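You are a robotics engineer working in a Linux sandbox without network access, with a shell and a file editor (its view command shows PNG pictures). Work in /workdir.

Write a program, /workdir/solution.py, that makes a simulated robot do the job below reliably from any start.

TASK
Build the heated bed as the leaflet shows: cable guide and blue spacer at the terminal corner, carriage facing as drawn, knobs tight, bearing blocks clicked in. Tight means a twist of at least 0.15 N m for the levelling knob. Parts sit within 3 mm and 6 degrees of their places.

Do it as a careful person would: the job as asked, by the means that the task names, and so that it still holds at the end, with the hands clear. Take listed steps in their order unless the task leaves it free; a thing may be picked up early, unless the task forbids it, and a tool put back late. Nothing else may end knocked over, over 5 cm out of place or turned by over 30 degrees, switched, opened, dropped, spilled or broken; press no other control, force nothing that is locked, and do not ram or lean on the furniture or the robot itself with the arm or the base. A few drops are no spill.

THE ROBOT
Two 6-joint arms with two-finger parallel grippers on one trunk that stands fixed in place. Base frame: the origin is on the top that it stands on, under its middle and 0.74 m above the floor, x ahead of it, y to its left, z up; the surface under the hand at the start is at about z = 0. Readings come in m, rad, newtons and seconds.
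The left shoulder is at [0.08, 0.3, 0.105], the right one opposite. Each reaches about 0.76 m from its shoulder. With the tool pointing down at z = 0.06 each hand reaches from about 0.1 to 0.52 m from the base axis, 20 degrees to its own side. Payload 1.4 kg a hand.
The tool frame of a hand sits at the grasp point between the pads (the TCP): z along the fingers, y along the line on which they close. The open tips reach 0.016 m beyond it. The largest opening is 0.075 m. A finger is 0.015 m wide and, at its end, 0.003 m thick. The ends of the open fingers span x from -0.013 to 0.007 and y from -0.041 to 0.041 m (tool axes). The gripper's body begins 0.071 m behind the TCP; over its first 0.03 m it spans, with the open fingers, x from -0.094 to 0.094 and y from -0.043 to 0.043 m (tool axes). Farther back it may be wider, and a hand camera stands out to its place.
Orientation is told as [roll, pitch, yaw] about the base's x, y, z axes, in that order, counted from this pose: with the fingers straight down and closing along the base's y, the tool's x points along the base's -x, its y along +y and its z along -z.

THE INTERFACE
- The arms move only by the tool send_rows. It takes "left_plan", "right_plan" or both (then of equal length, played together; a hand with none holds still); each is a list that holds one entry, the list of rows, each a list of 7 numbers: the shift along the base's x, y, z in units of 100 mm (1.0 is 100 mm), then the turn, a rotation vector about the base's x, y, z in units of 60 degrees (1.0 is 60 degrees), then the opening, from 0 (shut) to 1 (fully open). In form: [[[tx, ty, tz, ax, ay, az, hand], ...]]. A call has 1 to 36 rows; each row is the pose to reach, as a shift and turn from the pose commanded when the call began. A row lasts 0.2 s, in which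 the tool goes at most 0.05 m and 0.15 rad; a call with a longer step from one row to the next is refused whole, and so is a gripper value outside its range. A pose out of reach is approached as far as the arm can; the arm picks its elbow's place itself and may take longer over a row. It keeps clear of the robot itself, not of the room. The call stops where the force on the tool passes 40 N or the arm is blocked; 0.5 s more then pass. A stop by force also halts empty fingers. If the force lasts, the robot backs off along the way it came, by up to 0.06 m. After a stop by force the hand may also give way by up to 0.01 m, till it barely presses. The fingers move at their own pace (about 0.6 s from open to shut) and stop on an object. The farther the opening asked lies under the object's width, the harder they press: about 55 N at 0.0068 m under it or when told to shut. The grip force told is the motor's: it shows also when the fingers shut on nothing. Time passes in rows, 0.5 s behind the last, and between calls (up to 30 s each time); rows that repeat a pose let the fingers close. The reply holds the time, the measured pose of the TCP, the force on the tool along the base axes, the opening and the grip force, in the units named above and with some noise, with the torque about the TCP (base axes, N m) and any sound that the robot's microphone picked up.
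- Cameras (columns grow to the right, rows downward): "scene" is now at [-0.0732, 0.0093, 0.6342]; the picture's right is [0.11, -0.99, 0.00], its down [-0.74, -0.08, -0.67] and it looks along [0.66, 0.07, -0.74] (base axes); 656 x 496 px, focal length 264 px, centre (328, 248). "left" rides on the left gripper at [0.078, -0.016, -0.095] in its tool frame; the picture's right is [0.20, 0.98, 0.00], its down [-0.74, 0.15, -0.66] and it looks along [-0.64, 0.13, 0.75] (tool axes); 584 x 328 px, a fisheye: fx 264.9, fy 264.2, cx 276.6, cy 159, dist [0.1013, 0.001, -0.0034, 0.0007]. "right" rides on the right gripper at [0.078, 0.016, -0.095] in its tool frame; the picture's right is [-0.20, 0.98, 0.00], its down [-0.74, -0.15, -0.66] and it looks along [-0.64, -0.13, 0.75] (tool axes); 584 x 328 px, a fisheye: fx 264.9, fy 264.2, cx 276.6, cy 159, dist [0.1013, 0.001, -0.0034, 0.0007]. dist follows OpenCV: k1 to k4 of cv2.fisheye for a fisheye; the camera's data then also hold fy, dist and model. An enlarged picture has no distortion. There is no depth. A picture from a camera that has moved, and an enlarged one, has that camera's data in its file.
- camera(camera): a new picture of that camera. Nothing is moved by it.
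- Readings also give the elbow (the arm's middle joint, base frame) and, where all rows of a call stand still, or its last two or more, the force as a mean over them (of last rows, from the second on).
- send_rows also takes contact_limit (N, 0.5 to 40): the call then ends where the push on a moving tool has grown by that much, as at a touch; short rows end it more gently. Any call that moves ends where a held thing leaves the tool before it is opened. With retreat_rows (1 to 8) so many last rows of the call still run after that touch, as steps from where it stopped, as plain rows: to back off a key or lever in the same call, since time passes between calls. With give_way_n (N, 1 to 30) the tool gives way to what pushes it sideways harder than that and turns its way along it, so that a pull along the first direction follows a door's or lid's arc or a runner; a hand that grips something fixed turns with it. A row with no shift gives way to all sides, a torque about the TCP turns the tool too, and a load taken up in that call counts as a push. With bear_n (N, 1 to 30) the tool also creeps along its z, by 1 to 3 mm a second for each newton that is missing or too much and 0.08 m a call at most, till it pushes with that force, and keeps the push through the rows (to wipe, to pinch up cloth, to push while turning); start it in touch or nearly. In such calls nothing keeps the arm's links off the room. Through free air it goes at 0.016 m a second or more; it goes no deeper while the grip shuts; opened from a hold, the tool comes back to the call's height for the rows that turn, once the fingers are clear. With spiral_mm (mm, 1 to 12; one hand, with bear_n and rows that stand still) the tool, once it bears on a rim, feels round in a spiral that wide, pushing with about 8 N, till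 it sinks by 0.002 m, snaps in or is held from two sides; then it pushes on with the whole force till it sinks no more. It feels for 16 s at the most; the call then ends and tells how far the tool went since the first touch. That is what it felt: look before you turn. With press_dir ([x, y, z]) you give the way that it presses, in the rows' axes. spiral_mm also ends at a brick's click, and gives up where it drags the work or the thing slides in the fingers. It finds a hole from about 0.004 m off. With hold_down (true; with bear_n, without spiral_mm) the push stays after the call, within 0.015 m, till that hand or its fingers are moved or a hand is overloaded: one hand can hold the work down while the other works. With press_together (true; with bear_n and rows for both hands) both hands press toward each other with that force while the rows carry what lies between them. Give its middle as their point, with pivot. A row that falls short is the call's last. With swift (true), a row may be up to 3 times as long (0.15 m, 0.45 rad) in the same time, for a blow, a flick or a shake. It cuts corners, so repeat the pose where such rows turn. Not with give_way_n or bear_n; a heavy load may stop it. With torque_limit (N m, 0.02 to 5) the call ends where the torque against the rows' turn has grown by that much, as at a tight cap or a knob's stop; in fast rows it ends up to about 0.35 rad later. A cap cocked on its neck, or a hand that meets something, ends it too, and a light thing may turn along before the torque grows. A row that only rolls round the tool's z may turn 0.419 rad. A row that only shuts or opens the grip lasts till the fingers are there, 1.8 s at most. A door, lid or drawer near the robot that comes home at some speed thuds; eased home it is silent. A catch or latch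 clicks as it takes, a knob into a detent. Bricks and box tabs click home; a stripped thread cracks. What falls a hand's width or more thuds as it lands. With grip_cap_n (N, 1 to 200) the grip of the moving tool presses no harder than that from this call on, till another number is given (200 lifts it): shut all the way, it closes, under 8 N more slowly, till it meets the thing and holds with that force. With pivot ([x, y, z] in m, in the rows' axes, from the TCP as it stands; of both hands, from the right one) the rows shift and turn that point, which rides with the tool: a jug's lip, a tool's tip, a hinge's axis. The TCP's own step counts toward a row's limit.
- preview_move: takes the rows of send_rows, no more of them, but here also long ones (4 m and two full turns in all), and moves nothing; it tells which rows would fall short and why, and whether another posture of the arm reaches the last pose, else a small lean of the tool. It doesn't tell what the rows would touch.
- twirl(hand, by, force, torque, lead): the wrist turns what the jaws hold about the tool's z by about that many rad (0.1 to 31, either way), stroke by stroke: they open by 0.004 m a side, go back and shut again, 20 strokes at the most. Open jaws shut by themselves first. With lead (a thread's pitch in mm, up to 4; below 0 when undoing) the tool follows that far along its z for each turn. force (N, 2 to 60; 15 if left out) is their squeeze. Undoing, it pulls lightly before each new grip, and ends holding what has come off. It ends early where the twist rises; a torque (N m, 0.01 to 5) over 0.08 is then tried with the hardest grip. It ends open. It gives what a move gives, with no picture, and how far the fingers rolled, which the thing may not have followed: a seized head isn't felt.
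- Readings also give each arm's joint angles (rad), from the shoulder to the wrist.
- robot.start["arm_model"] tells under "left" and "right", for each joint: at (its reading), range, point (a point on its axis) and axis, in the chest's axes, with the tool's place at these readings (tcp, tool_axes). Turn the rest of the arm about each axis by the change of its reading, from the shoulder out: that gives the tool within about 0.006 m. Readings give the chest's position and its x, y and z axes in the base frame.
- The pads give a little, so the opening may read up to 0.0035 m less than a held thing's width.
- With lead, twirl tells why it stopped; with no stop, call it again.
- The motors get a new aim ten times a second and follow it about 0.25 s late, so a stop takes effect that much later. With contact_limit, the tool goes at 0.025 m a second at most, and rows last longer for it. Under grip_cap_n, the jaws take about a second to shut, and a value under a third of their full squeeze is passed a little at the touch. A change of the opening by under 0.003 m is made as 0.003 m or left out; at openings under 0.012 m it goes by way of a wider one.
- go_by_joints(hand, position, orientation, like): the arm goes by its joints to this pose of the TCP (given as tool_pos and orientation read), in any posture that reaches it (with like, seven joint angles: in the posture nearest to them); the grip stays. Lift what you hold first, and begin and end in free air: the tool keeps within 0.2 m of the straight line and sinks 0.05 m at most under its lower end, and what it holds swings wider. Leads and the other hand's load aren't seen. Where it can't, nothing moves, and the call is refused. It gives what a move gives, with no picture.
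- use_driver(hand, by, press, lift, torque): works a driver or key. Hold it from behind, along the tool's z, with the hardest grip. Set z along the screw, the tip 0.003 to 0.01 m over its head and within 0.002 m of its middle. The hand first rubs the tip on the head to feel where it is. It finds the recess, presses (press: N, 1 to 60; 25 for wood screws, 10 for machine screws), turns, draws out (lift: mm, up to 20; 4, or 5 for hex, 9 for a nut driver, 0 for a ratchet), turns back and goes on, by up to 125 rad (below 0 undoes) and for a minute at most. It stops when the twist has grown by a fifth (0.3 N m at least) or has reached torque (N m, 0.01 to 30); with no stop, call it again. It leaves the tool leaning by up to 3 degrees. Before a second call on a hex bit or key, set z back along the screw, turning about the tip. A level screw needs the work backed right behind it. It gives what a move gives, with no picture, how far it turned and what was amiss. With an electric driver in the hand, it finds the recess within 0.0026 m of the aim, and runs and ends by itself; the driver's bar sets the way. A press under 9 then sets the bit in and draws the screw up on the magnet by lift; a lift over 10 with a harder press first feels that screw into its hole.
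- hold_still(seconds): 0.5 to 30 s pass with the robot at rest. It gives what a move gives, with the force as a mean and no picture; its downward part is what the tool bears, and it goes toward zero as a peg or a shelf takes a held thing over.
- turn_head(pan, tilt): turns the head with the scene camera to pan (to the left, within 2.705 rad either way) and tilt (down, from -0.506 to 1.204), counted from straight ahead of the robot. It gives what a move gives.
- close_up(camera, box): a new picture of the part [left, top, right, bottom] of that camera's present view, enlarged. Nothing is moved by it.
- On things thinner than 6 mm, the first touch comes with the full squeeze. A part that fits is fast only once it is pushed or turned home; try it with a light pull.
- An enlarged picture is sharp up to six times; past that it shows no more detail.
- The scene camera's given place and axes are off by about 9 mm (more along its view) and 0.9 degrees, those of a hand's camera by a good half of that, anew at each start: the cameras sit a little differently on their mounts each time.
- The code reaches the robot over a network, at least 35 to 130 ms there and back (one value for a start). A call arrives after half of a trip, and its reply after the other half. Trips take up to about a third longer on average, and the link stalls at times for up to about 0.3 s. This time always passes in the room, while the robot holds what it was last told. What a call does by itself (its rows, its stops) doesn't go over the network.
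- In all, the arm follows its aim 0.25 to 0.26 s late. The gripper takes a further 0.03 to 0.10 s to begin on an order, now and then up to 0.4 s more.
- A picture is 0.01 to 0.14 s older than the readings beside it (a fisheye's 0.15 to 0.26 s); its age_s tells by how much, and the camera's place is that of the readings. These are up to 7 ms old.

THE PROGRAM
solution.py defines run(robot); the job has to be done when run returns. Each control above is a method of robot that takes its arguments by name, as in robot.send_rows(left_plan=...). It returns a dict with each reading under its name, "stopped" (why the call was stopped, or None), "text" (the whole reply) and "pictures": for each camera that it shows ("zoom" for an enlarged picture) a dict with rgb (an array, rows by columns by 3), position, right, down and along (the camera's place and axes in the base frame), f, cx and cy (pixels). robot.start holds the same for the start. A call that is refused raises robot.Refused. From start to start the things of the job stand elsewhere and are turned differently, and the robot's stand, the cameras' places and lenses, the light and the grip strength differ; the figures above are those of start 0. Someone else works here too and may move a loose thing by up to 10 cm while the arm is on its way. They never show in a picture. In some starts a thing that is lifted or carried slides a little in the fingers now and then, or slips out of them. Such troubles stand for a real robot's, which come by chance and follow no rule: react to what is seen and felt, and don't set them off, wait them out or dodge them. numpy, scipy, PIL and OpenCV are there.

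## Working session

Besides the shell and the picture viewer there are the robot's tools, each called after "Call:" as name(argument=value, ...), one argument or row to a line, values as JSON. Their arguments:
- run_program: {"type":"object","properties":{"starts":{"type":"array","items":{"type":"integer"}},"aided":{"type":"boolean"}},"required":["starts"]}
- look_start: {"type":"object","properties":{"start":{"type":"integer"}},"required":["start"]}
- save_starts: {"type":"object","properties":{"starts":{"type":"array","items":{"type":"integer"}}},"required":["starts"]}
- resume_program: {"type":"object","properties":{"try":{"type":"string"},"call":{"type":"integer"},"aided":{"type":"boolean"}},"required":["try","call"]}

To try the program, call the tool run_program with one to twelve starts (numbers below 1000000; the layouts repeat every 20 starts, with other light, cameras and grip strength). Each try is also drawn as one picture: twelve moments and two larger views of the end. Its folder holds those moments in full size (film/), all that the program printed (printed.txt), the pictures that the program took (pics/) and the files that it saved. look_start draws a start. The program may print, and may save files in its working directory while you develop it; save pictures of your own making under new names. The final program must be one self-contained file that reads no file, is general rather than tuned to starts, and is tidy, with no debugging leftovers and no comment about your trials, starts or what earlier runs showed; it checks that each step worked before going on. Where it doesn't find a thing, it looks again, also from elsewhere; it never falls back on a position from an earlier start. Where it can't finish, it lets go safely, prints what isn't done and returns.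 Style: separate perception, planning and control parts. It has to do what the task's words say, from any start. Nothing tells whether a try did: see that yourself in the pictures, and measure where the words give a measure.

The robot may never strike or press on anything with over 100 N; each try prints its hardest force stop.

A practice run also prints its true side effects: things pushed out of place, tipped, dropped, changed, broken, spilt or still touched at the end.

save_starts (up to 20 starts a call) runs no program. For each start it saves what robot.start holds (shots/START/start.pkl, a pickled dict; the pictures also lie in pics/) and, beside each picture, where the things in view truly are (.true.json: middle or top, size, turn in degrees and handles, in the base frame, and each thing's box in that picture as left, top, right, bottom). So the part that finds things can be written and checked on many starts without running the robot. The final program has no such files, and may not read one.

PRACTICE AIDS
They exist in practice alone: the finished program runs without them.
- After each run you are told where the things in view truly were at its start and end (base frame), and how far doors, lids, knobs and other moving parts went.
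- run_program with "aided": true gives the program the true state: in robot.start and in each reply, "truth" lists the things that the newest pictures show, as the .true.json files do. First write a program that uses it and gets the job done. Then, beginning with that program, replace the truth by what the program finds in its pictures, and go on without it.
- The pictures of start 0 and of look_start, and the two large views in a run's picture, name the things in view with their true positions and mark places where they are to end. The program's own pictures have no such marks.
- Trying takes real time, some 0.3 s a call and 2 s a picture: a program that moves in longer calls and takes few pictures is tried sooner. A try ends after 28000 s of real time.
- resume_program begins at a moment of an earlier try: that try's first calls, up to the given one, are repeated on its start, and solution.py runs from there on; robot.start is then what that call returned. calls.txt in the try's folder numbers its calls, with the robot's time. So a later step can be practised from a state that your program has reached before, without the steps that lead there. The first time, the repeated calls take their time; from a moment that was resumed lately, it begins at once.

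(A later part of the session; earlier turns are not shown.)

View /workdir/pics/m.png

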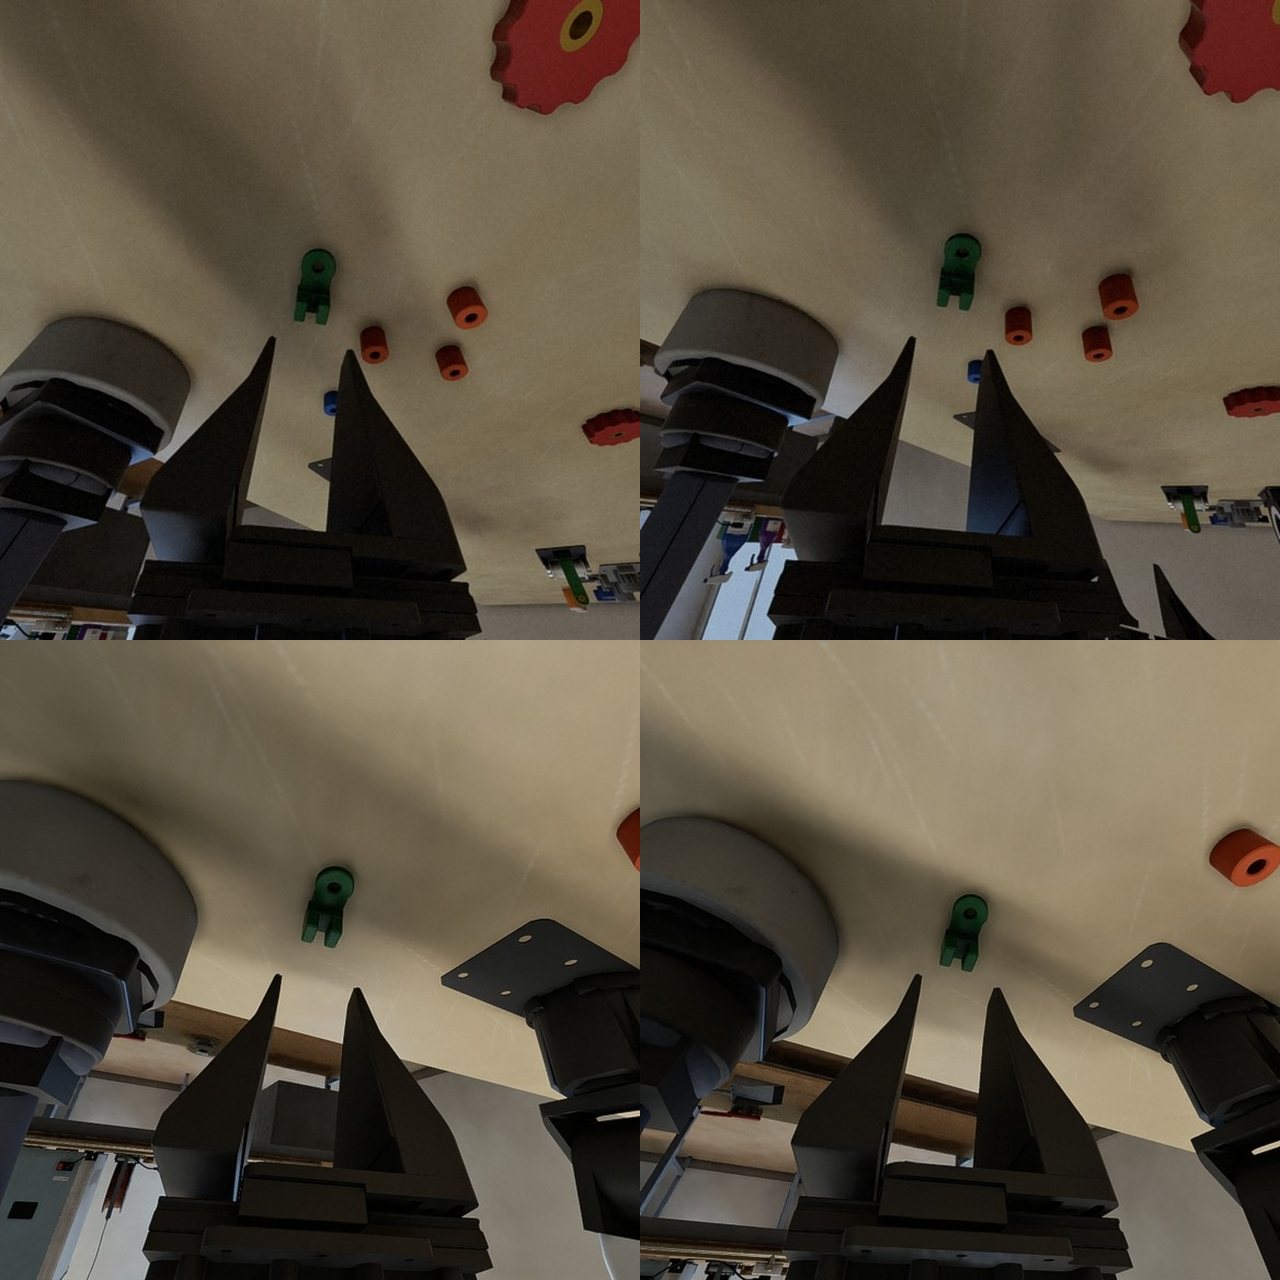

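```bash
cd /workdir && wc -l src/*.py && cat src/30_find.py
```

```text
   235 src/00_head.py
   227 src/10_models.py
   164 src/20_fit.py
   150 src/30_find.py
   109 src/35_bench.py
   118 src/40_arm.py
   337 src/50_plan.py
   257 src/60_hand.py
   608 src/70_job.py
  2205 total


Sighting = namedtuple("Sighting", "shape pose overlap")
BENCH_ZONE = np.array([[-0.06, -0.68], [0.74, 0.64]])
CELL = 4 * MM
BLACK, PALE, TABLE = range(3)


def on_bench(points):
    return ((points[..., :2] > BENCH_ZONE[0]) & (points[..., :2] < BENCH_ZONE[1])).all(-1)


def bench_grid():
    x, y = np.meshgrid(*(np.arange(low, high, CELL) for low, high in BENCH_ZONE.T), indexing="ij")
    return np.stack([x, y, np.full_like(x, 2 * MM)], -1)


def surface_map(picture, camera, blockers):
    """The bench from above: for each cell, whether it is black, pale or bare table (1), not so (-1) or unseen (0)."""
    points = apply(invert(camera), bench_grid())
    pixels = np.clip(picture.pixels(points), 0, picture.size - 1)
    columns, rows = np.moveaxis(pixels.astype(int), -1, 0)
    seen = picture.shows(points) & (picture.cover(blockers)[rows, columns] == 0) & (points[..., 2] < picture.f * 0.004)
    rgb = picture.colours(pixels)
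    warm = ramp(warmth(rgb), 0.12, 0.2)
    bare = rgb.mean(-1)[seen & (warm > 0.5)]
    black = ramp(rgb.mean(-1) / (np.median(bare) if len(bare) else 170), 0.42, 0.3)
    classes = np.stack([black, (1 - black) * (1 - warm), (1 - black) * warm])
    return ((2 * classes - 1) * seen).astype(np.float32)


def bed_plan(x, y):
    side = np.maximum(abs(x), abs(y))
    return [(side > 0.068) & (side < 0.106), 0.5 * (side < 0.058), (side > 0.114) & (side < 0.135)]


def carriage_plan(x, y):
    gap = np.min([solid.distance(np.stack([x, y, np.full_like(x, MM)], -1)) for solid in CARRIAGE.plate], axis=0)
    return [0 * x, 0 * x, ((gap > 4 * MM) & (gap < 20 * MM)) * 0.6 - (gap < 0)]


def leaflet_plan(x, y):
    sheet = (abs(y) < 0.2) & (x > 0) & (x < 0.03)
    around = ((abs(y) < 0.25) & (x < 0) & (x > -0.03)) | ((abs(abs(y) - 0.245) < 0.025) & (abs(x) < 0.03))
    return [0 * x, sheet, around]


def match_plan(surfaces, plan, radius, yaws):
    """The pose at which a plan view fits the surface map best, and the share of it that does."""
    steps = np.arange(-int(radius / CELL), int(radius / CELL) + 1) * CELL
    x, y = np.meshgrid(steps, steps, indexing="ij")
    best = (-np.inf, None)
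    for yaw in yaws:
        kernels = np.array(plan(x * np.cos(yaw) + y * np.sin(yaw), y * np.cos(yaw) - x * np.sin(yaw)), np.float32)
        scores = sum(cv2.filter2D(surface, -1, kernel, borderType=cv2.BORDER_CONSTANT)
                     for surface, kernel in zip(surfaces, kernels) if kernel.any()) / abs(kernels).sum()
        if scores.max() > best[0]:
            cell = np.unravel_index(scores.argmax(), scores.shape)
            best = (scores.max(), pose([*(BENCH_ZONE[0] + CELL * np.array(cell)), 0], yaw))
    return best[1], best[0]


def terminal_shown(picture, bed):
    """How red the picture is where a bed of the camera's frame has its terminal."""
    top = apply(bed, np.array([[(x, y, 12) for x in range(-58, -32, 4) for y in (96, 106)]]) * MM)
    return (RED(picture.colours(picture.pixels(top))) * picture.shows(top)).mean()


def find_flat(shape, picture, camera, blockers, leeway, yaw=None):
    """Searches a picture for the bed or the carriage; returns its fit in the camera's frame, or None.

    Which way it faces is told from the picture, unless its yaw is roughly known.
    """
    plan = bed_plan if shape is BED else carriage_plan
    rough, share = match_plan(surface_map(picture, camera, blockers), plan, 0.19, np.arange(0, 90, 5) * DEG)
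    if share < 0.15:
        return None
    reach = int(np.clip(12 * MM * picture.f / np.linalg.norm(rough[:3, 3] - camera[:3, 3]), 9, 40))
    reaches = (reach, reach, max(6, reach // 2), 5, 3, 3)
    guesses = [rough @ pose(yaw=quarter * 90 * DEG) for quarter in range(4)]
    fits = [fit_pose([picture], invert(camera) @ guess, shape.outline, blockers, leeway, reaches)
            for guess in guesses if yaw is None or abs(wrap(yaw_of(guess) - yaw)) <= 45 * DEG]
    merits = np.array([terminal_shown(picture, fit.pose) if shape is BED else fit.support for fit in fits])
    best = fits[merits.argmax()]
    clear = np.count_nonzero(merits > merits.max() - (0.3 if shape is BED else 0.06)) == 1
    return best if clear and best.support > 0.55 and best.count > 60 else None


def find_leaflet(surfaces):
    """The middle of the leaflet's lower edge, with x pointing behind it, or None."""
    place, share = match_plan(surfaces, leaflet_plan, 0.28, np.arange(-40, 41, 2) * DEG)
    return place if share > 0.4 else None


def match_blob(picture, camera, shape, blob, unknown, stances):
    """Of the stances, shifted sideways, the one whose silhouette overlaps a blob of pixels best."""
    rows, columns = np.nonzero(blob)
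    middle = np.array([columns.mean(), rows.mean()])
    to_camera = invert(camera)
    span = int(1.5 * shape.radius * picture.f / apply(to_camera, picture.ground_point(camera, middle, 0.01))[2]) + 4
    window = picture.window(middle, span)
    blob, known, corner = blob[window.area], ~unknown[window.area], window.corner
    best = Sighting(shape, None, 0.0)
    for stance in stances:
        centre, aim = apply(stance, shape.centre), middle.copy()
        for _ in range(3):
            place = pose(picture.ground_point(camera, aim, centre[2]) - centre) @ stance
            whole = window.cover(placed(shape.fillers + shape.solids, to_camera @ place)) > 0
            rows, columns = np.nonzero(whole & known)
            if len(rows) < 0.45 * whole.sum() or not len(rows):
                break
            overlap = (whole & blob).sum() / ((whole & known) | blob).sum()
            if overlap > best.overlap:
                best = Sighting(shape, place, overlap)
            aim += middle - corner - [columns.mean(), rows.mean()]
    return best


def upright_stances(shape):
    return [pose(yaw=yaw) for yaw in np.arange(0, shape.period, 15 * DEG)] or [np.eye(4)]


def find_small_parts(picture, camera, blockers, floor_under):
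    """Sightings of the small parts.

    floor_under(shape, eye, sight) gives the height of what a part rests on that
    is seen along a sight line (a function of height), or None where none can be.
    """
    unknown = cv2.dilate(picture.cover(blockers), np.ones((5, 5), np.uint8)) > 0
    sightings = []
    for shape in SMALL_SHAPES:
        mask = ((shape.colour(picture.rgb) > 0.5) & ~unknown).astype(np.uint8)
        count, labels, boxes, middles = cv2.connectedComponentsWithStats(mask)
        for label in range(1, count):
            sight = partial(picture.ground_point, camera, middles[label])
            radius = shape.radius * picture.f / np.linalg.norm(sight(shape.centre[2]) - camera[:3, 3])
            if radius < 4 or boxes[label, cv2.CC_STAT_AREA] < 0.3 * radius ** 2:
                continue
            floor = floor_under(shape, camera[:3, 3], sight)
            if floor is None:
                continue
            blob = np.zeros(mask.shape, np.uint8)
            contours = cv2.findContours((labels == label).astype(np.uint8), cv2.RETR_EXTERNAL, cv2.CHAIN_APPROX_SIMPLE)
            blob = cv2.drawContours(blob, contours[0], -1, 1, cv2.FILLED) > 0
            stances = [raised(stance, floor) for stance in upright_stances(shape)]
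            sighting = match_blob(picture, camera, shape, blob, unknown, stances)
            if sighting.overlap > 0.5:
                sightings.append(sighting)
                unknown = unknown | blob
    return sightings
```

```bash
cd /workdir && cat src/00_head.py src/10_models.py
```

```text
"""Builds the heated bed of the leaflet with a two-armed robot.

The file has six parts:
  geometry    poses and convex solids
  models      shapes of the parts, the leaflet and the gripper
  perception  pictures, colour search and edge fitting
  planning    arm kinematics, calibration, clearances and grasps
  control     moving one hand in calibrated coordinates
  job         the steps of the leaflet, each with its check

Lengths are in metres and angles in radians unless a name or MM says otherwise.
A pose is a 4 x 4 matrix.  Every part has its origin in the middle of its
underside (the cable guide under its eye) and its z axis up.
"""
import re
from collections import namedtuple
from contextlib import suppress
from copy import copy
from functools import lru_cache, partial
from itertools import product

import cv2
import numpy as np
from scipy.optimize import least_squares
from scipy.spatial import ConvexHull
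from scipy.spatial.transform import Rotation

MM = 1e-3
DEG = np.pi / 180
UP = np.array([0.0, 0.0, 1.0])


class Trouble(Exception):
    """A step did not work; the message says what was seen or felt."""


# ----------------------------------------------------------------------------
# Geometry
# ----------------------------------------------------------------------------

def pose(position=(0, 0, 0), yaw=0.0, rotation=None):
    result = np.eye(4)
    c, s = np.cos(yaw), np.sin(yaw)
    result[:3, :3] = [[c, -s, 0], [s, c, 0], [0, 0, 1]] if rotation is None else rotation
    result[:3, 3] = position
    return result


def turned(vector):
    """The pose that turns by a rotation vector."""
    return pose(rotation=cv2.Rodrigues(np.asarray(vector, float))[0])


def motion(vector):
    """The pose given by a shift and a rotation vector."""
    return pose(vector[:3]) @ turned(vector[3:])


def rotation_vector(transform):
    return Rotation.from_matrix(transform[..., :3, :3]).as_rotvec()


def motion_vector(transform):
    return np.r_[transform[:3, 3], rotation_vector(transform)]


def invert(transform):
    return np.linalg.inv(transform)


def apply(transform, points):
    return np.asarray(points) @ transform[:3, :3].T + transform[:3, 3]


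def difference(goal, start):
    """The shift and the turn about the base's axes that lead from one pose to another."""
    return np.r_[goal[:3, 3] - start[:3, 3], rotation_vector(goal @ invert(start))]


def advanced(start, change):
    return pose(start[:3, 3] + change[:3], rotation=turned(change[3:])[:3, :3] @ start[:3, :3])


def raised(transform, height):
    return pose(height * UP) @ transform


def yaw_of(transform):
    return np.arctan2(transform[1, 0], transform[0, 0])


def lean_of(transform):
    """The angle between a pose's z axis and the vertical."""
    return np.arccos(np.clip(transform[2, 2], -1, 1))


def levelled(transform, height=0.0):
    """The same place and heading, upright at the given height."""
    return pose([transform[0, 3], transform[1, 3], height], yaw_of(transform))


def ground_gap(first, second):
    return np.linalg.norm(first[:2, 3] - second[:2, 3])


def angle_between(first, second):
    return np.linalg.norm(difference(first, second)[3:])


def wrap(angle, period=2 * np.pi):
    return (angle + period / 2) % period - period / 2


def ramp(value, low, high):
    return np.clip((value - low) / (high - low), 0, 1)


def unit(vectors):
    return vectors / (np.linalg.norm(vectors, axis=-1, keepdims=True) + 1e-12)


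def line_edges(start, end, outward, step):
    """Samples of a straight edge as rows of point, tangent and outward direction."""
    start, end = np.asarray(start, float), np.asarray(end, float)
    count = max(2, int(np.linalg.norm(end - start) / step))
    share = (np.arange(count)[:, None] + 0.5) / count
    return np.c_[start + share * (end - start), np.tile(np.r_[unit(end - start), outward], (count, 1))]


def rectangle_edges(x0, x1, y0, y1, z, step, trim=0.0):
    """The sides at y0, x1, y1 and x0 of a level rectangle, without its corners."""
    return [line_edges((x0 + trim, y0, z), (x1 - trim, y0, z), (0, -1, 0), step),
            line_edges((x1, y0 + trim, z), (x1, y1 - trim, z), (1, 0, 0), step),
            line_edges((x0 + trim, y1, z), (x1 - trim, y1, z), (0, 1, 0), step),
            line_edges((x0, y0 + trim, z), (x0, y1 - trim, z), (-1, 0, 0), step)]


def circle_edges(centre, radius, step):
    angles = np.linspace(0, 2 * np.pi, max(12, int(2 * np.pi * radius / step)), endpoint=False)
    out = np.c_[np.cos(angles), np.sin(angles), 0 * angles]
    return np.c_[centre + radius * out, np.cross(UP, out), out]


class Solid:
    """A convex body given by its corners."""

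    def __init__(self, corners):
        corners = np.asarray(corners, float)
        hull = ConvexHull(corners)
        self.corners = corners[np.sort(hull.vertices)]
        pairs = np.unique(np.sort(hull.simplices[:, [0, 1, 1, 2, 2, 0]].reshape(-1, 2)), axis=0)
        self.seams = np.searchsorted(np.sort(hull.vertices), pairs)
        self.planes = np.unique(hull.equations.round(7), axis=0)
        self.centre = self.corners.mean(0)
        self.radius = np.linalg.norm(self.corners - self.centre, axis=1).max()

    def moved(self, transform):
        other = copy(self)
        other.corners = apply(transform, self.corners)
        other.planes = self.planes @ invert(transform)
        other.centre = apply(transform, self.centre)
        return other

    def distance(self, points):
        """A lower bound of the distance to the body; negative inside."""
        return (points @ self.planes[:, :3].T + self.planes[:, 3]).max(-1)

    def hides(self, eye, points, margin, beyond=False):
        """Whether the sight lines to the points (or on past them) meet the body."""
        rays = points - eye
        aside = np.linalg.norm(np.cross(unit(rays), self.centre - eye), axis=1)
        near = np.flatnonzero(aside < self.radius + 2 * abs(margin))
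        room = margin - self.planes[:, :3] @ eye - self.planes[:, 3]
        rate = rays[near] @ self.planes[:, :3].T
        share = room / np.where(abs(rate) < 1e-12, 1e-12, rate)
        enter = np.where(rate < 0, share, 0).max(1, initial=0)
        leave = np.where(rate >= 0, share, np.inf).min(1, initial=np.inf if beyond else 1)
        hidden = np.zeros(len(points), bool)
        hidden[near] = enter < leave
        return hidden

    def rim(self, eye, step):
        """Edge samples along the body's silhouette as seen from the eye."""
        along = unit(self.centre - eye)
        across = unit(np.cross(along, np.eye(3)[np.argmin(abs(along))]))
        rays = self.corners - eye
        flat = np.c_[rays @ across, rays @ np.cross(along, across)] / np.maximum(rays @ along, MM)[:, None]
        order = cv2.convexHull((flat * 1000).astype(np.float32), returnPoints=False)[:, 0]
        start = self.corners[order]
        side = np.roll(start, -1, axis=0) - start
        length = np.linalg.norm(np.cross(side, along), axis=1) + 1e-12
        ends = np.cumsum(length)
        at = np.arange(step / 2, ends[-1], step)
        index = np.searchsorted(ends, at)
        points = start[index] + side[index] * (1 - (ends[index] - at) / length[index])[:, None]
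        return np.c_[points, unit(side[index]), points - self.centre]


def box(x0, x1, y0, y1, z0, z1, bevel=0.0):
    """A box with bevelled edges; all measures in mm."""
    middle = np.array([x0 + x1, y0 + y1, z0 + z1]) / 2
    half = abs(np.array([x1 - x0, y1 - y0, z1 - z0])) / 2
    return Solid([(middle + np.multiply(signs, half - bevel * (1 - axis))) * MM
                  for signs in product((-1, 1), repeat=3) for axis in np.eye(3)])


def cylinder(radius, z0, z1, bevel=0.0, at=(0, 0), sides=40):
    """An upright cylinder with bevelled rims; all measures in mm."""
    angles = np.linspace(0, 2 * np.pi, sides, endpoint=False)
    rings = ((radius - bevel, z0), (radius, z0 + bevel), (radius, z1 - bevel), (radius - bevel, z1))
    return Solid(np.vstack([np.c_[at[0] + r * np.cos(angles), at[1] + r * np.sin(angles), np.full(sides, z)]
                            for r, z in rings]) * MM)


def prism(outline, z0, z1):
    """An upright prism on a convex outline; all measures in mm."""
    return Solid([np.array([x, y, z]) * MM for x, y in outline for z in (z0, z1)])


def placed(solids, transform):
    return [solid.moved(transform) for solid in solids]


def unhidden(edges, solids, eye, margin, beyond=False):
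    """The edge samples that none of the solids hides."""
    for solid in solids:
        edges = edges[~solid.hides(eye, edges[:, :3], margin, beyond)]
    return edges


def silhouette(solids, eye, step, fillers=()):
    """Edge samples of the outline of several solids taken as one body."""
    bodies = list(solids) + list(fillers)
    return np.vstack([unhidden(solid.rim(eye, step), [b for b in bodies if b is not solid], eye, 0.25 * MM, True)
                      for solid in solids])


# ----------------------------------------------------------------------------
# Models
# ----------------------------------------------------------------------------

def paint(hue, spread, saturation, sheen=None):
    """A test that gives 1 for colours of this hue (in degrees) and saturation, else 0.

    A bright face that mirrors the light is paler; for it, the saturation sheen is enough.
    """
    def likeness(rgb):
        red, green, blue = rgb[..., 0], rgb[..., 1], rgb[..., 2]
        top = np.maximum(np.maximum(red, green), blue)
        strength = (top - np.minimum(np.minimum(red, green), blue)) / (top + 4)
        angle = np.arctan2(3 ** 0.5 * (green - blue), 2 * red - green - blue) / DEG
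        strong = ramp(strength, saturation - 0.07, saturation + 0.07) * ramp(top, 15, 30)
        if sheen:
            strong = np.maximum(strong, ramp(strength, sheen - 0.03, sheen + 0.03) * ramp(top, 80, 110))
        return strong * ramp(spread - abs(wrap(angle - hue, 360)), -3, 3)
    return likeness


RED, ORANGE, YELLOW = paint(-2, 13, 0.33, 0.13), paint(17, 11, 0.47, 0.24), paint(46, 14, 0.52)
GREEN, BLUE = paint(133, 51, 0.3, 0.12), paint(222, 25, 0.47, 0.2)


def warmth(rgb):
    return (rgb[..., 0] - rgb[..., 2]) / (rgb.max(-1) + 4)


def brightening(inner, outer):
    return np.log((outer.mean(-1) + 8) / (inner.mean(-1) + 8))


def darker(inner, outer):
    return ramp(brightening(inner, outer), 0.2, 0.6)


def black_inside(inner, outer):
    return darker(inner, outer) * ramp(inner.mean(-1), 85, 65)


def black_on_table(inner, outer):
    return black_inside(inner, outer) * ramp(warmth(outer), 0.05, 0.12)


def grey_on_black(inner, outer):
    return black_inside(outer, inner) * ramp(warmth(inner), 0.2, 0.12)


def grey_on_other(inner, outer):
    on_table = ramp(warmth(outer) - warmth(inner), 0.08, 0.18) * ramp(inner.mean(-1), 35, 55)
    return np.maximum(on_table, grey_on_black(inner, outer))


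def stripe(inner, outer):
    return ramp(brightening(outer, inner), 0.04, 0.12) * ramp(inner.mean(-1), 95, 75)


class Shape:
    """A kind of part: its exact and rough solids, its colour and the turn after which it looks the same."""

    def __init__(self, name, solids, rough, colour=None, period=2 * np.pi, hole=None, fillers=()):
        self.name, self.colour, self.period, self.hole = name, colour, period, hole
        self.solids, self.rough, self.fillers = solids, rough, list(fillers)
        self.corners = np.vstack([solid.corners for solid in self.solids])
        self.hull = Solid(self.corners)
        self.centre = (self.corners.min(0) + self.corners.max(0)) / 2
        self.height = self.corners[:, 2].max()
        self.radius = np.linalg.norm(self.corners - self.centre, axis=1).max()

    def step(self, eye, f):
        """The spacing of edge samples that comes to some four pixels."""
        return 4 * np.linalg.norm(eye - self.centre) / f

    def outline(self, eye, f, reach):
        """The edges seen from the eye, in groups of samples, colour test and weight."""
        def leaves(inner, outer):
            return self.colour(inner) * (1 - self.colour(outer))

        step = self.step(eye, f)
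        rim = silhouette(self.solids, eye, step, self.fillers)
        # Seen at a grazing angle, a top face may shine too pale for its colour to be told.
        grazing = eye[2] - self.height < 0.4 * np.linalg.norm(eye[:2])
        groups = [(rim[rim[:, 2] < self.height - MM] if grazing else rim, leaves, 1.0)]
        if self.hole and reach < self.hole[0] * 4 / step and eye[2] > self.hole[1]:
            radius, height, test = self.hole
            groups.append((unhidden(circle_edges(height * UP, radius, step), self.solids[1:], eye, -MM), test, 0.5))
        return groups


STUD_PITCH, STUD_TOP, BED_TOP = 85 * MM, 34 * MM, 4 * MM
STUDS = np.array([(-1, 1, 0), (1, 1, 0), (1, -1, 0), (-1, -1, 0)]) * STUD_PITCH
POCKETS = np.array([(-36, 24, 3), (-36, -24, 3), (36, 0, 3)]) * MM
POCKET_DEPTH = 6 * MM


class Bed(Shape):
    """The bed as it lies; the first stud is the one at the terminal corner."""

    def __init__(self):
        self.studs = [cylinder(2.5, 4, 34, 0.9, stud[:2] / MM, 12) for stud in STUDS]
        self.raised = [box(-62, 62, -62, 62, 4, 9.5), box(-63, -29, 92, 111, 4, 16)]
        body = [box(-110, 110, -110, 110, 0, 4)] + self.raised
        super().__init__("heated bed", body + self.studs, body + [box(-2.5, 2.5, -2.5, 2.5, 4, 34).moved(pose(stud))
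                                                                  for stud in STUDS])
        step = 2.5 * MM
        self.decal = np.vstack(rectangle_edges(*np.array([-108, 108, -108, 108, 4]) * MM, step, 3 * MM))
        self.pad = np.vstack(rectangle_edges(*np.array([-62, 62, -62, 62, 7]) * MM, 2 * step, 4 * MM))
        sides = rectangle_edges(*np.array([-97.2, -72.9, 72.9, 108, 4]) * MM, step / 2, 2 * MM)
        self.patch = np.vstack([sides[0], sides[1], sides[3]])
        lines = [(2.537 + 5.21 * k + 1.32 * side, side) for k in range(-20, 20) for side in (-1, 1)]
        stripes = np.vstack([line_edges((-0.1, y * MM, BED_TOP), (0.1, y * MM, BED_TOP), (0, side, 0), 8 * MM)
                             for y, side in lines])
        x, y = stripes[:, 0] / MM, stripes[:, 1] / MM
        printed = ((abs(x) < 57) & (abs(y) > 84)) | ((x < -70) & (y > 70))
        self.stripes = stripes[~printed & (np.maximum(abs(x), abs(y)) > 66)]

    def outline(self, eye, f, reach):
        def flat(edges):
            return unhidden(edges, self.raised + self.studs, eye, MM)

        groups = [(flat(self.decal), black_on_table if reach > 8 else black_inside, 1.0)]
        if reach > 5:
            return groups + [(self.pad, grey_on_black, 0.5)]
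        sights = self.stripes[:, :3] - eye
        widths = 2.6 * MM * f * np.hypot(sights[:, 0], sights[:, 2]) / (sights ** 2).sum(1)
        shafts = np.vstack([stud.rim(eye, 1.5 * MM) for stud in self.studs])
        shafts = shafts[(abs(shafts[:, 5]) > 0.99) & (np.linalg.norm(shafts[:, :3] - eye, axis=1) < f * 0.5 * MM)]
        return groups + [(flat(self.patch), grey_on_black, 1.0), (shafts, grey_on_black, 0.5),
                         (flat(self.stripes[widths > reach + 1]), stripe, 0.5)]


class Carriage(Shape):
    def __init__(self):
        self.plate = [box(-54.45, 54.45, -49.5, 49.5, 0, 3)]
        for stud in STUDS:
            self.plate.append(box(50, 120, -8.55, 8.55, 0, 3).moved(pose(yaw=np.arctan2(stud[1], stud[0]))))
            self.plate.append(cylinder(11.35, 0, 3, at=stud[:2] / MM, sides=24))
        self.clamp = box(-7.6, 7.6, -21.7, 21.7, 2.4, 28, 0.6)
        self.frames = [box(-14.3, 14.3, -19.3, 19.3, 0, 6).moved(pose(pocket)) for pocket in POCKETS]
        arms = [box(-132, 132, -10, 10, 0, 3).moved(pose(yaw=side * 45 * DEG)) for side in (-1, 1)]
        super().__init__("carriage", self.plate + self.frames + [self.clamp],
                         self.plate[:1] + arms + self.frames + [box(-8, 8, -22, 22, 3, 28)])

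    def outline(self, eye, f, reach):
        step, black = self.step(eye, f), self.frames + [self.clamp]
        groups = [(unhidden(silhouette(self.plate, eye, 1.5 * step), black, eye, 0.3 * MM), grey_on_other, 1.0),
                  (silhouette(black, eye, step), black_inside, 1.0)]
        if reach * step / 4 > 3 * MM:
            return groups
        insides = []
        for x, y, z in POCKETS:
            floor, rim = (rectangle_edges(x - a, x + a, y - b, y + b, z + h, step, 4 * MM)
                          for a, b, h in np.array([(11.4, 16.3, 0), (11.85, 16.75, 5.9)]) * MM)
            insides += [low if (eye - low[0, :3]) @ low[0, 6:] < 0 else high for low, high in zip(floor, rim)]
        return groups + [(unhidden(np.vstack(insides), [self.clamp], eye, 0.5 * MM), grey_on_black, 1.0)]


def brass_on_red(inner, outer):
    return (1 - RED(inner)) * RED(outer)


def make_knob():
    lobe = prism([(19.88, 0), (19.64, 1.57), (19.64, -1.57), (17.6, 3.07), (17.6, -3.07)], 0, 13)
    return Shape("knob", [lobe.moved(pose(yaw=k * 30 * DEG)) for k in range(12)], [cylinder(20.4, 0, 13, sides=12)],
                 RED, 30 * DEG, (5.2 * MM, 13 * MM, brass_on_red), [cylinder(18.3, 0, 13, sides=24)])


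def make_guide():
    prongs = [box(3 * side, 9 * side, 13, 26, 3, 17, 0.8) for side in (-1, 1)]
    solids = [cylinder(9, 0, 4.2, 0.8), box(-8, 8, 0, 15, 0, 4.2, 0.8), box(-9, 9, 13, 26, 0, 8, 0.8)] + prongs
    return Shape("cable guide", solids, [box(-9, 9, -9, 13, 0, 4.2), box(-9, 9, 13, 26, 0, 17)], GREEN)


def make_spacer(name, height, colour):
    return Shape(name, [cylinder(8, 0, height, 0.6)], [cylinder(8.3, 0, height, sides=10)], colour, 0.0,
                 (2.93 * MM, (height - 0.6) * MM, darker))


def yellow_crease(inner, outer):
    return YELLOW(inner) * YELLOW(outer) * ramp(abs(brightening(inner, outer)), 0.03, 0.1)


class Block(Shape):
    def __init__(self):
        section = ((10.3, 0), (11, 0.7), (11, 21), (7, 26))
        corners = [(x * side, y, z) for x, z in section for side in (-1, 1) for y in (-16, 16)]
        solids = [Solid(np.array(corners) * MM)]
        super().__init__("bearing block", solids, solids, YELLOW, np.pi)
        self.creases = np.vstack([line_edges(*np.array([(x * side, y, z) for y in (-13, 13)]) * MM, (side, 0, 1), MM)
                                  for x, z in section[-2:] for side in (-1, 1)])

    def outline(self, eye, f, reach):
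        """The silhouette, and the creases within it, which tell how the block leans."""
        inside = self.creases[self.hull.hides(eye, self.creases[:, :3], -0.5 * MM, True)]
        creases = unhidden(inside, self.solids, eye, -0.3 * MM)
        return super().outline(eye, f, reach) + [(creases, yellow_crease, 1.0)] * (reach < 13)


BED, CARRIAGE, KNOB, GUIDE, BLOCK = Bed(), Carriage(), make_knob(), make_guide(), Block()
SHORT_SPACER, TALL_SPACER = make_spacer("blue spacer", 14, BLUE), make_spacer("orange spacer", 18, ORANGE)
SMALL_SHAPES = (KNOB, BLOCK, GUIDE, TALL_SPACER, SHORT_SPACER)

# A sheet of 420 by 297 mm that leans back from the middle of its lower edge.
LEAFLET = Solid(np.array([(x, y, z) for x, z in ((0, 0), (193, 0), (135, 265)) for y in (-210, 210)]) * MM)

FINGER_TIP = 16 * MM
# Cross-sections of a finger from its tip back: z, least x, greatest x and thickness, in mm in the tool's frame.
FINGER_SECTIONS = ((16, -5, 6, 3), (0, -20, 6.5, 6), (-20, -37, 6.5, 14), (-35, -50, 6.5, 22), (-55, -90, 6.5, 28))
FINGER = [Solid(np.array([(x, y, z) for z, x0, x1, thickness in pair for x in (x0, x1) for y in (0, thickness)]) * MM)
          for pair in zip(FINGER_SECTIONS, FINGER_SECTIONS[1:])]
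FINGER.append(box(-98, 12, 0, 29, -95, -52))
WRIST = [box(-98, 12, -46, 46, -100, -52), box(-80, -8, -36, 36, -220, -95),
         box(-18, 18, -36, 36, -32, 4).moved(pose([78 * MM, 0, -95 * MM]) @ turned([0, -40 * DEG, 0]))]


def fingers(width):
    """The solids of the fingers and their slides in the tool's frame, for an opening."""
    sides = [pose([0, side * width / 2, 0], rotation=np.diag([1, side, 1])) for side in (-1, 1)]
    return [solid.moved(side) for side in sides for solid in FINGER]


# The arm's turret and the camera's mast, each with the berth that the robot gives it.
TURRET = [cylinder(58, 0, 200, sides=12), box(-37, 37, -101, 101, 0, 6)]
MAST = [cylinder(52, 0, 60, sides=12), box(-100, 42, -42, 42, 0, 600)]
```

```bash
cd /workdir && cat src/20_fit.py src/35_bench.py
```

```text
# ----------------------------------------------------------------------------
# Perception
# ----------------------------------------------------------------------------

Fit = namedtuple("Fit", "pose support count spread")
TABLE_TINT = np.array([1.0, 0.90, 0.71])


def camera_pose(data):
    u, _, v = np.linalg.svd(np.c_[data["right"], data["down"], data["along"]])
    return pose(data["position"], rotation=u @ v)


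def white_balance(table_pixels):
    """Channel gains that give the table top its usual tint."""
    pixels = table_pixels.reshape(-1, 3).astype(float)
    pixels = pixels[(pixels[:, 0] > 1.04 * pixels[:, 2]) & (pixels[:, 0] < 2.1 * pixels[:, 2])
                    & (pixels[:, 1] > 70)]
    if len(pixels) < 50:
        return np.ones(3)
    gains = TABLE_TINT / np.median(pixels / pixels[:, 1:2], axis=0)
    return gains / gains[1]


class Picture:
    """An undistorted, white-balanced picture with the camera's pose as it was read."""

    def __init__(self, data, gains):
        self.rgb = (data["rgb"] * gains).astype(np.float32)
        self.f = data["f"]
        self.middle = np.array([data["cx"], data["cy"]]) - 0.5
        self.size = np.array(self.rgb.shape[1::-1])
        self.read_pose = camera_pose(data)

    def pixels(self, points):
        """Where points of the camera's frame appear."""
        return self.f * points[..., :2] / np.maximum(points[..., 2:], MM) + self.middle

    def shows(self, points, border=4):
        pixels = self.pixels(points)
        return (points[..., 2] > 0.02) & ((pixels >= border) & (pixels < self.size - border)).all(-1)

    def colours(self, pixels):
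        grid = pixels.astype(np.float32)
        return cv2.remap(self.rgb, grid[..., 0], grid[..., 1], cv2.INTER_LINEAR, borderMode=cv2.BORDER_REPLICATE)

    def ground_point(self, camera, pixel, height):
        """Where a pixel's sight line comes down to the given height."""
        ray = (pixel - self.middle) / self.f @ camera[:3, :2].T + camera[:3, 2]
        return camera[:3, 3] + ray * (height - camera[2, 3]) / np.minimum(ray[..., 2:], -1e-6)

    def window(self, middle, span):
        """The part of the picture around a pixel."""
        part = copy(self)
        part.corner = np.maximum(middle.astype(int) - span, 0)
        part.area = np.s_[part.corner[1]:int(middle[1]) + span, part.corner[0]:int(middle[0]) + span]
        part.rgb, part.middle = self.rgb[part.area], self.middle - part.corner
        return part

    def cover(self, solids):
        """The mask of the pixels that solids of the camera's frame cover."""
        mask = np.zeros(self.rgb.shape[:2], np.uint8)
        for solid in solids:
            if solid.corners[:, 2].max() > 0.01:
                outline = cv2.convexHull(np.clip(self.pixels(solid.corners), -3e4, 3e4).astype(np.float32))
                outline -= 0.6 * unit(outline - outline.mean(0))
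                cv2.fillConvexPoly(mask, (outline * 16).round().astype(np.int32), 1, cv2.LINE_8, 4)
        return mask


def find_edges(picture, pixels, normals, reach, test):
    """Searches along each normal for the colour step that passes the test.

    Returns the offsets in pixels and whether such a step was found.
    """
    depth = 3 if reach < 9 else 6
    steps = np.arange(-reach - depth, reach + depth + 1.0)
    line = pixels[:, None] + steps[None, :, None] * normals[:, None]
    aside = normals[:, None, ::-1] * [1, -1]
    profile = sum(picture.colours(line + k * aside) for k in (-1, 0, 1)) / 3

    def mean(shifts):
        return sum(profile[:, depth + k:depth + k + 2 * reach + 1] for k in shifts) / len(shifts)

    inner, outer = mean(range(-depth, -1)), mean(range(2, depth + 1))
    passed = test(inner, outer)
    contrast = np.maximum(((mean([1]) - mean([-1])) * unit(outer - inner)).sum(-1), 0)
    offsets = steps[depth:-depth]
    best = np.argmax(passed * np.sqrt(contrast) * np.exp(-0.5 * (offsets / reach) ** 2), axis=1)
    rows = np.arange(len(best))
    window = profile[rows[:, None], best[:, None] + depth + np.arange(-3, 4)]
    rise = np.maximum(np.diff(np.einsum("nkc,nc->nk", window, (outer - inner)[rows, best])), 0)
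    weight = np.maximum(rise - 0.3 * rise.max(1, keepdims=True), 0)
    fine = weight @ np.arange(-2.5, 3) / (weight.sum(1) + 1e-9)
    return offsets[best] + fine, (passed[rows, best] > 0.35) & (contrast[rows, best] > 3)


def match_edges(picture, guess, outline, blockers, reach):
    """Pairs the visible edge samples of a model with edges in the picture.

    Each row holds the model's point, the pixel found, the edge's normal and a
    weight, which is nought where nothing was found.
    """
    back = invert(guess)
    eye, blockers = back[:3, 3], placed(blockers, back)
    rows = [np.zeros((0, 8))]
    for edges, test, weight in outline(eye, picture.f, reach):
        edges = unhidden(edges[picture.shows(apply(guess, edges[:, :3]))], blockers, eye, MM)
        if not len(edges):
            continue
        pixels = picture.pixels(apply(guess, edges[:, :3]))
        along, out = (picture.pixels(apply(guess, edges[:, :3] + 0.1 * MM * unit(edges[:, k:k + 3]))) - pixels
                      for k in (3, 6))
        normals = unit(along[:, ::-1] * [1, -1])
        normals *= np.where((normals * out).sum(1) < 0, -1, 1)[:, None]
        offsets, found = find_edges(picture, pixels, normals, reach, test)
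        rows.append(np.c_[edges[:, :3], pixels + offsets[:, None] * normals, normals, weight * found])
    return np.vstack(rows)


def fit_pose(pictures, guess, outline, blockers, leeway, reaches):
    """Fits a model's pose in the camera's frame to pictures taken from one place.

    leeway holds the standard deviations of the guess along and about the
    model's axes; reaches are the search ranges of the rounds, in pixels.
    """
    current = guess
    stiffness = np.diag(1 / np.square(leeway))
    for reach in reaches:
        matches = [match_edges(picture, current, outline, blockers, reach) for picture in pictures]
        focal = np.concatenate([np.full(len(m), p.f) for m, p in zip(matches, pictures)])
        sights = np.vstack([(m[:, 3:5] - p.middle) / p.f for m, p in zip(matches, pictures)])
        matches = np.vstack(matches)
        points, normals, weights = matches[:, :3], matches[:, 5:7], matches[:, 7]
        if np.count_nonzero(weights) < 12:
            return Fit(guess, 0.0, 0, np.diag(np.square(leeway)))
        scale = max(0.6, reach / 3)
        # Neighbouring samples err alike, so together they count as some hundred independent ones.
        share = min(1.0, 150 / weights.sum()) / (0.6 * scale) ** 2
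        for width in (3 * scale, 2 * scale, scale, scale):
            seen = apply(current, points)
            flat = seen[:, :2] / seen[:, 2:]
            errors = focal * ((flat - sights) * normals).sum(1)
            pull = (focal / seen[:, 2])[:, None] * np.c_[normals, -(normals * flat).sum(1)] @ current[:3, :3]
            jacobian = np.c_[pull, np.cross(points, pull)]
            trust = share * weights / (1 + (errors / width) ** 2) ** 2
            normal = jacobian.T @ (jacobian * trust[:, None]) + stiffness
            gradient = jacobian.T @ (trust * errors) + stiffness @ motion_vector(invert(guess) @ current)
            current = current @ motion(-np.linalg.solve(normal, gradient))
    good = (weights > 0) & (abs(errors) < np.maximum(1.2, 0.3 * MM * focal / seen[:, 2]))
    return Fit(current, good.mean(), int(good.sum()), np.linalg.inv(normal))


def fisheye_box(lens, points):
    """The square part of a hand camera's picture that holds the points of its frame."""
    aside = np.linalg.norm(points[:, :2], axis=1) + 1e-9
    angle = np.arctan2(aside, points[:, 2])
    bent = angle * (1 + sum(k * angle ** (2 * n + 2) for n, k in enumerate(lens["dist"])))
    pixels = points[:, :2] * (bent / aside)[:, None] * [lens["f"], lens["fy"]] + [lens["cx"], lens["cy"]]
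    half = np.clip(np.ptp(pixels, axis=0).max() / 2 + 12, 45, 160)
    middle = np.clip((pixels.min(0) + pixels.max(0)) / 2, half, np.array([584, 328]) - half)
    return [int(round(value)) for value in np.r_[middle - half, middle + half]]


class Part:
    """A loose part and where it was last seen."""

    def __init__(self, shape, place):
        self.shape, self.pose = shape, place


class Slot:
    """The place of a part.  Its seat is in the bed's frame; entry is the height over it at which the part engages."""

    def __init__(self, name, shape, seat, entry):
        self.name, self.shape, self.seat, self.entry = name, shape, seat, entry
        self.pressed_home = False


def make_slots():
    """The leaflet's steps, each a list of slots that may be filled in any order."""
    def on_stud(name, shape, stud, height):
        return Slot(name, shape, pose(stud + height * UP), STUD_TOP - height)

    deck = BED_TOP + TALL_SPACER.height
    return [[on_stud("cable guide", GUIDE, STUDS[0], BED_TOP)],
            [on_stud("blue spacer", SHORT_SPACER, STUDS[0], deck - SHORT_SPACER.height)],
            [on_stud(f"orange spacer {k}", TALL_SPACER, STUDS[k], BED_TOP) for k in (1, 2, 3)],
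            [on_stud("carriage", CARRIAGE, np.zeros(3), deck)],
            [on_stud(f"knob {k + 1}", KNOB, STUDS[k], deck + 3 * MM) for k in range(4)],
            [Slot(f"bearing block {k + 1}", BLOCK, pose(POCKETS[k] + deck * UP), POCKET_DEPTH) for k in range(3)]]


class Bench:
    """What is known of the things on the table; mounted has the slots that hold, or may hold, their part."""

    def __init__(self):
        self.bed = self.leaflet = None
        self.steps, self.loose, self.mounted = make_slots(), [], set()

    def parts(self, shape):
        return [part for part in self.loose if part.shape is shape]

    def missing(self, shape):
        """How many parts of a shape are neither mounted nor known to lie about."""
        empty = sum(slot.shape is shape and slot not in self.mounted for step in self.steps for slot in step)
        return max(0, empty - len(self.parts(shape)))

    def complete(self):
        return not any(map(self.missing, SMALL_SHAPES + (CARRIAGE,)))

    def mounted_solids(self, bed, without=None):
        return [solid for slot in self.mounted if slot is not without
                for solid in placed(slot.shape.rough, bed @ slot.seat)]

    def solids(self, without=None):
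        """The rough solids of everything on the table but one loose part or the part in one slot."""
        solids = placed(BED.rough, self.bed) + self.mounted_solids(self.bed, without)
        if self.leaflet is not None:
            solids.append(LEAFLET.moved(self.leaflet))
        return solids + [solid for part in self.loose if part is not without
                         for solid in placed(part.shape.rough, part.pose)]

    def in_sight(self, eye, points):
        """Whether the eye sees the bench at these points, and not a drawing on the leaflet."""
        if self.leaflet is None:
            return on_bench(points)
        return on_bench(points) & ~LEAFLET.moved(self.leaflet).hides(eye, points, 6 * MM)

    def floors(self):
        """The slabs on which a dropped part may come to rest, the highest first."""
        slabs = placed(BED.rough[:2], self.bed)
        for place in ([part.pose for part in self.parts(CARRIAGE)]
                      + [self.bed @ slot.seat for slot in self.mounted if slot.shape is CARRIAGE]):
            slabs += placed(CARRIAGE.rough[:3], place)
        return sorted(slabs, key=lambda slab: -slab.centre[2])

    def floor_under(self, shape, eye, sight):
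        """The height on which a part rests that is seen along a sight line, or None if no loose one can be there."""
        for slot in self.mounted:
            aside = np.cross(apply(self.bed @ slot.seat, shape.centre) - eye, unit(sight(0.0) - eye))
            if slot.shape is shape and np.linalg.norm(aside) < shape.radius:
                return None
        for slab in self.floors():
            top = slab.corners[:, 2].max()
            if slab.distance(np.r_[sight(top + shape.centre[2])[:2], slab.centre[2]]) < 0:
                return top
        return 0.0 if self.in_sight(eye, sight(shape.centre[2])[None])[0] else None

    def update(self, picture, camera, blockers):
        """Brings the list of small loose parts up to date with a picture; returns the parts that it shows."""
        to_camera = invert(camera)
        fixed = placed(BED.raised[1:] + self.mounted_solids(np.eye(4)), to_camera @ self.bed)
        blockers = blockers + [solid for solid in fixed if solid.radius < 0.04]
        hidden = picture.cover(blockers) > 0
        shown = []
        for sighting in find_small_parts(picture, camera, blockers, self.floor_under):
            near = [part for part in self.parts(sighting.shape)
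                    if part not in shown and ground_gap(part.pose, sighting.pose) < 0.03]
            if not near:
                near = [Part(sighting.shape, sighting.pose)]
                self.loose += near
            shown.append(min(near, key=lambda part: ground_gap(part.pose, sighting.pose)))
            shown[-1].pose = sighting.pose
        for part in [part for part in self.loose if part not in shown and part.shape.colour]:
            hull = part.shape.hull.moved(to_camera @ part.pose)
            area = picture.cover([hull]) > 0
            if picture.shows(hull.corners).all() and area.sum() > 80 and hidden[area].mean() < 0.3:
                if part.shape.colour(picture.rgb[area]).mean() < 0.1:
                    self.loose.remove(part)
        return shown
```

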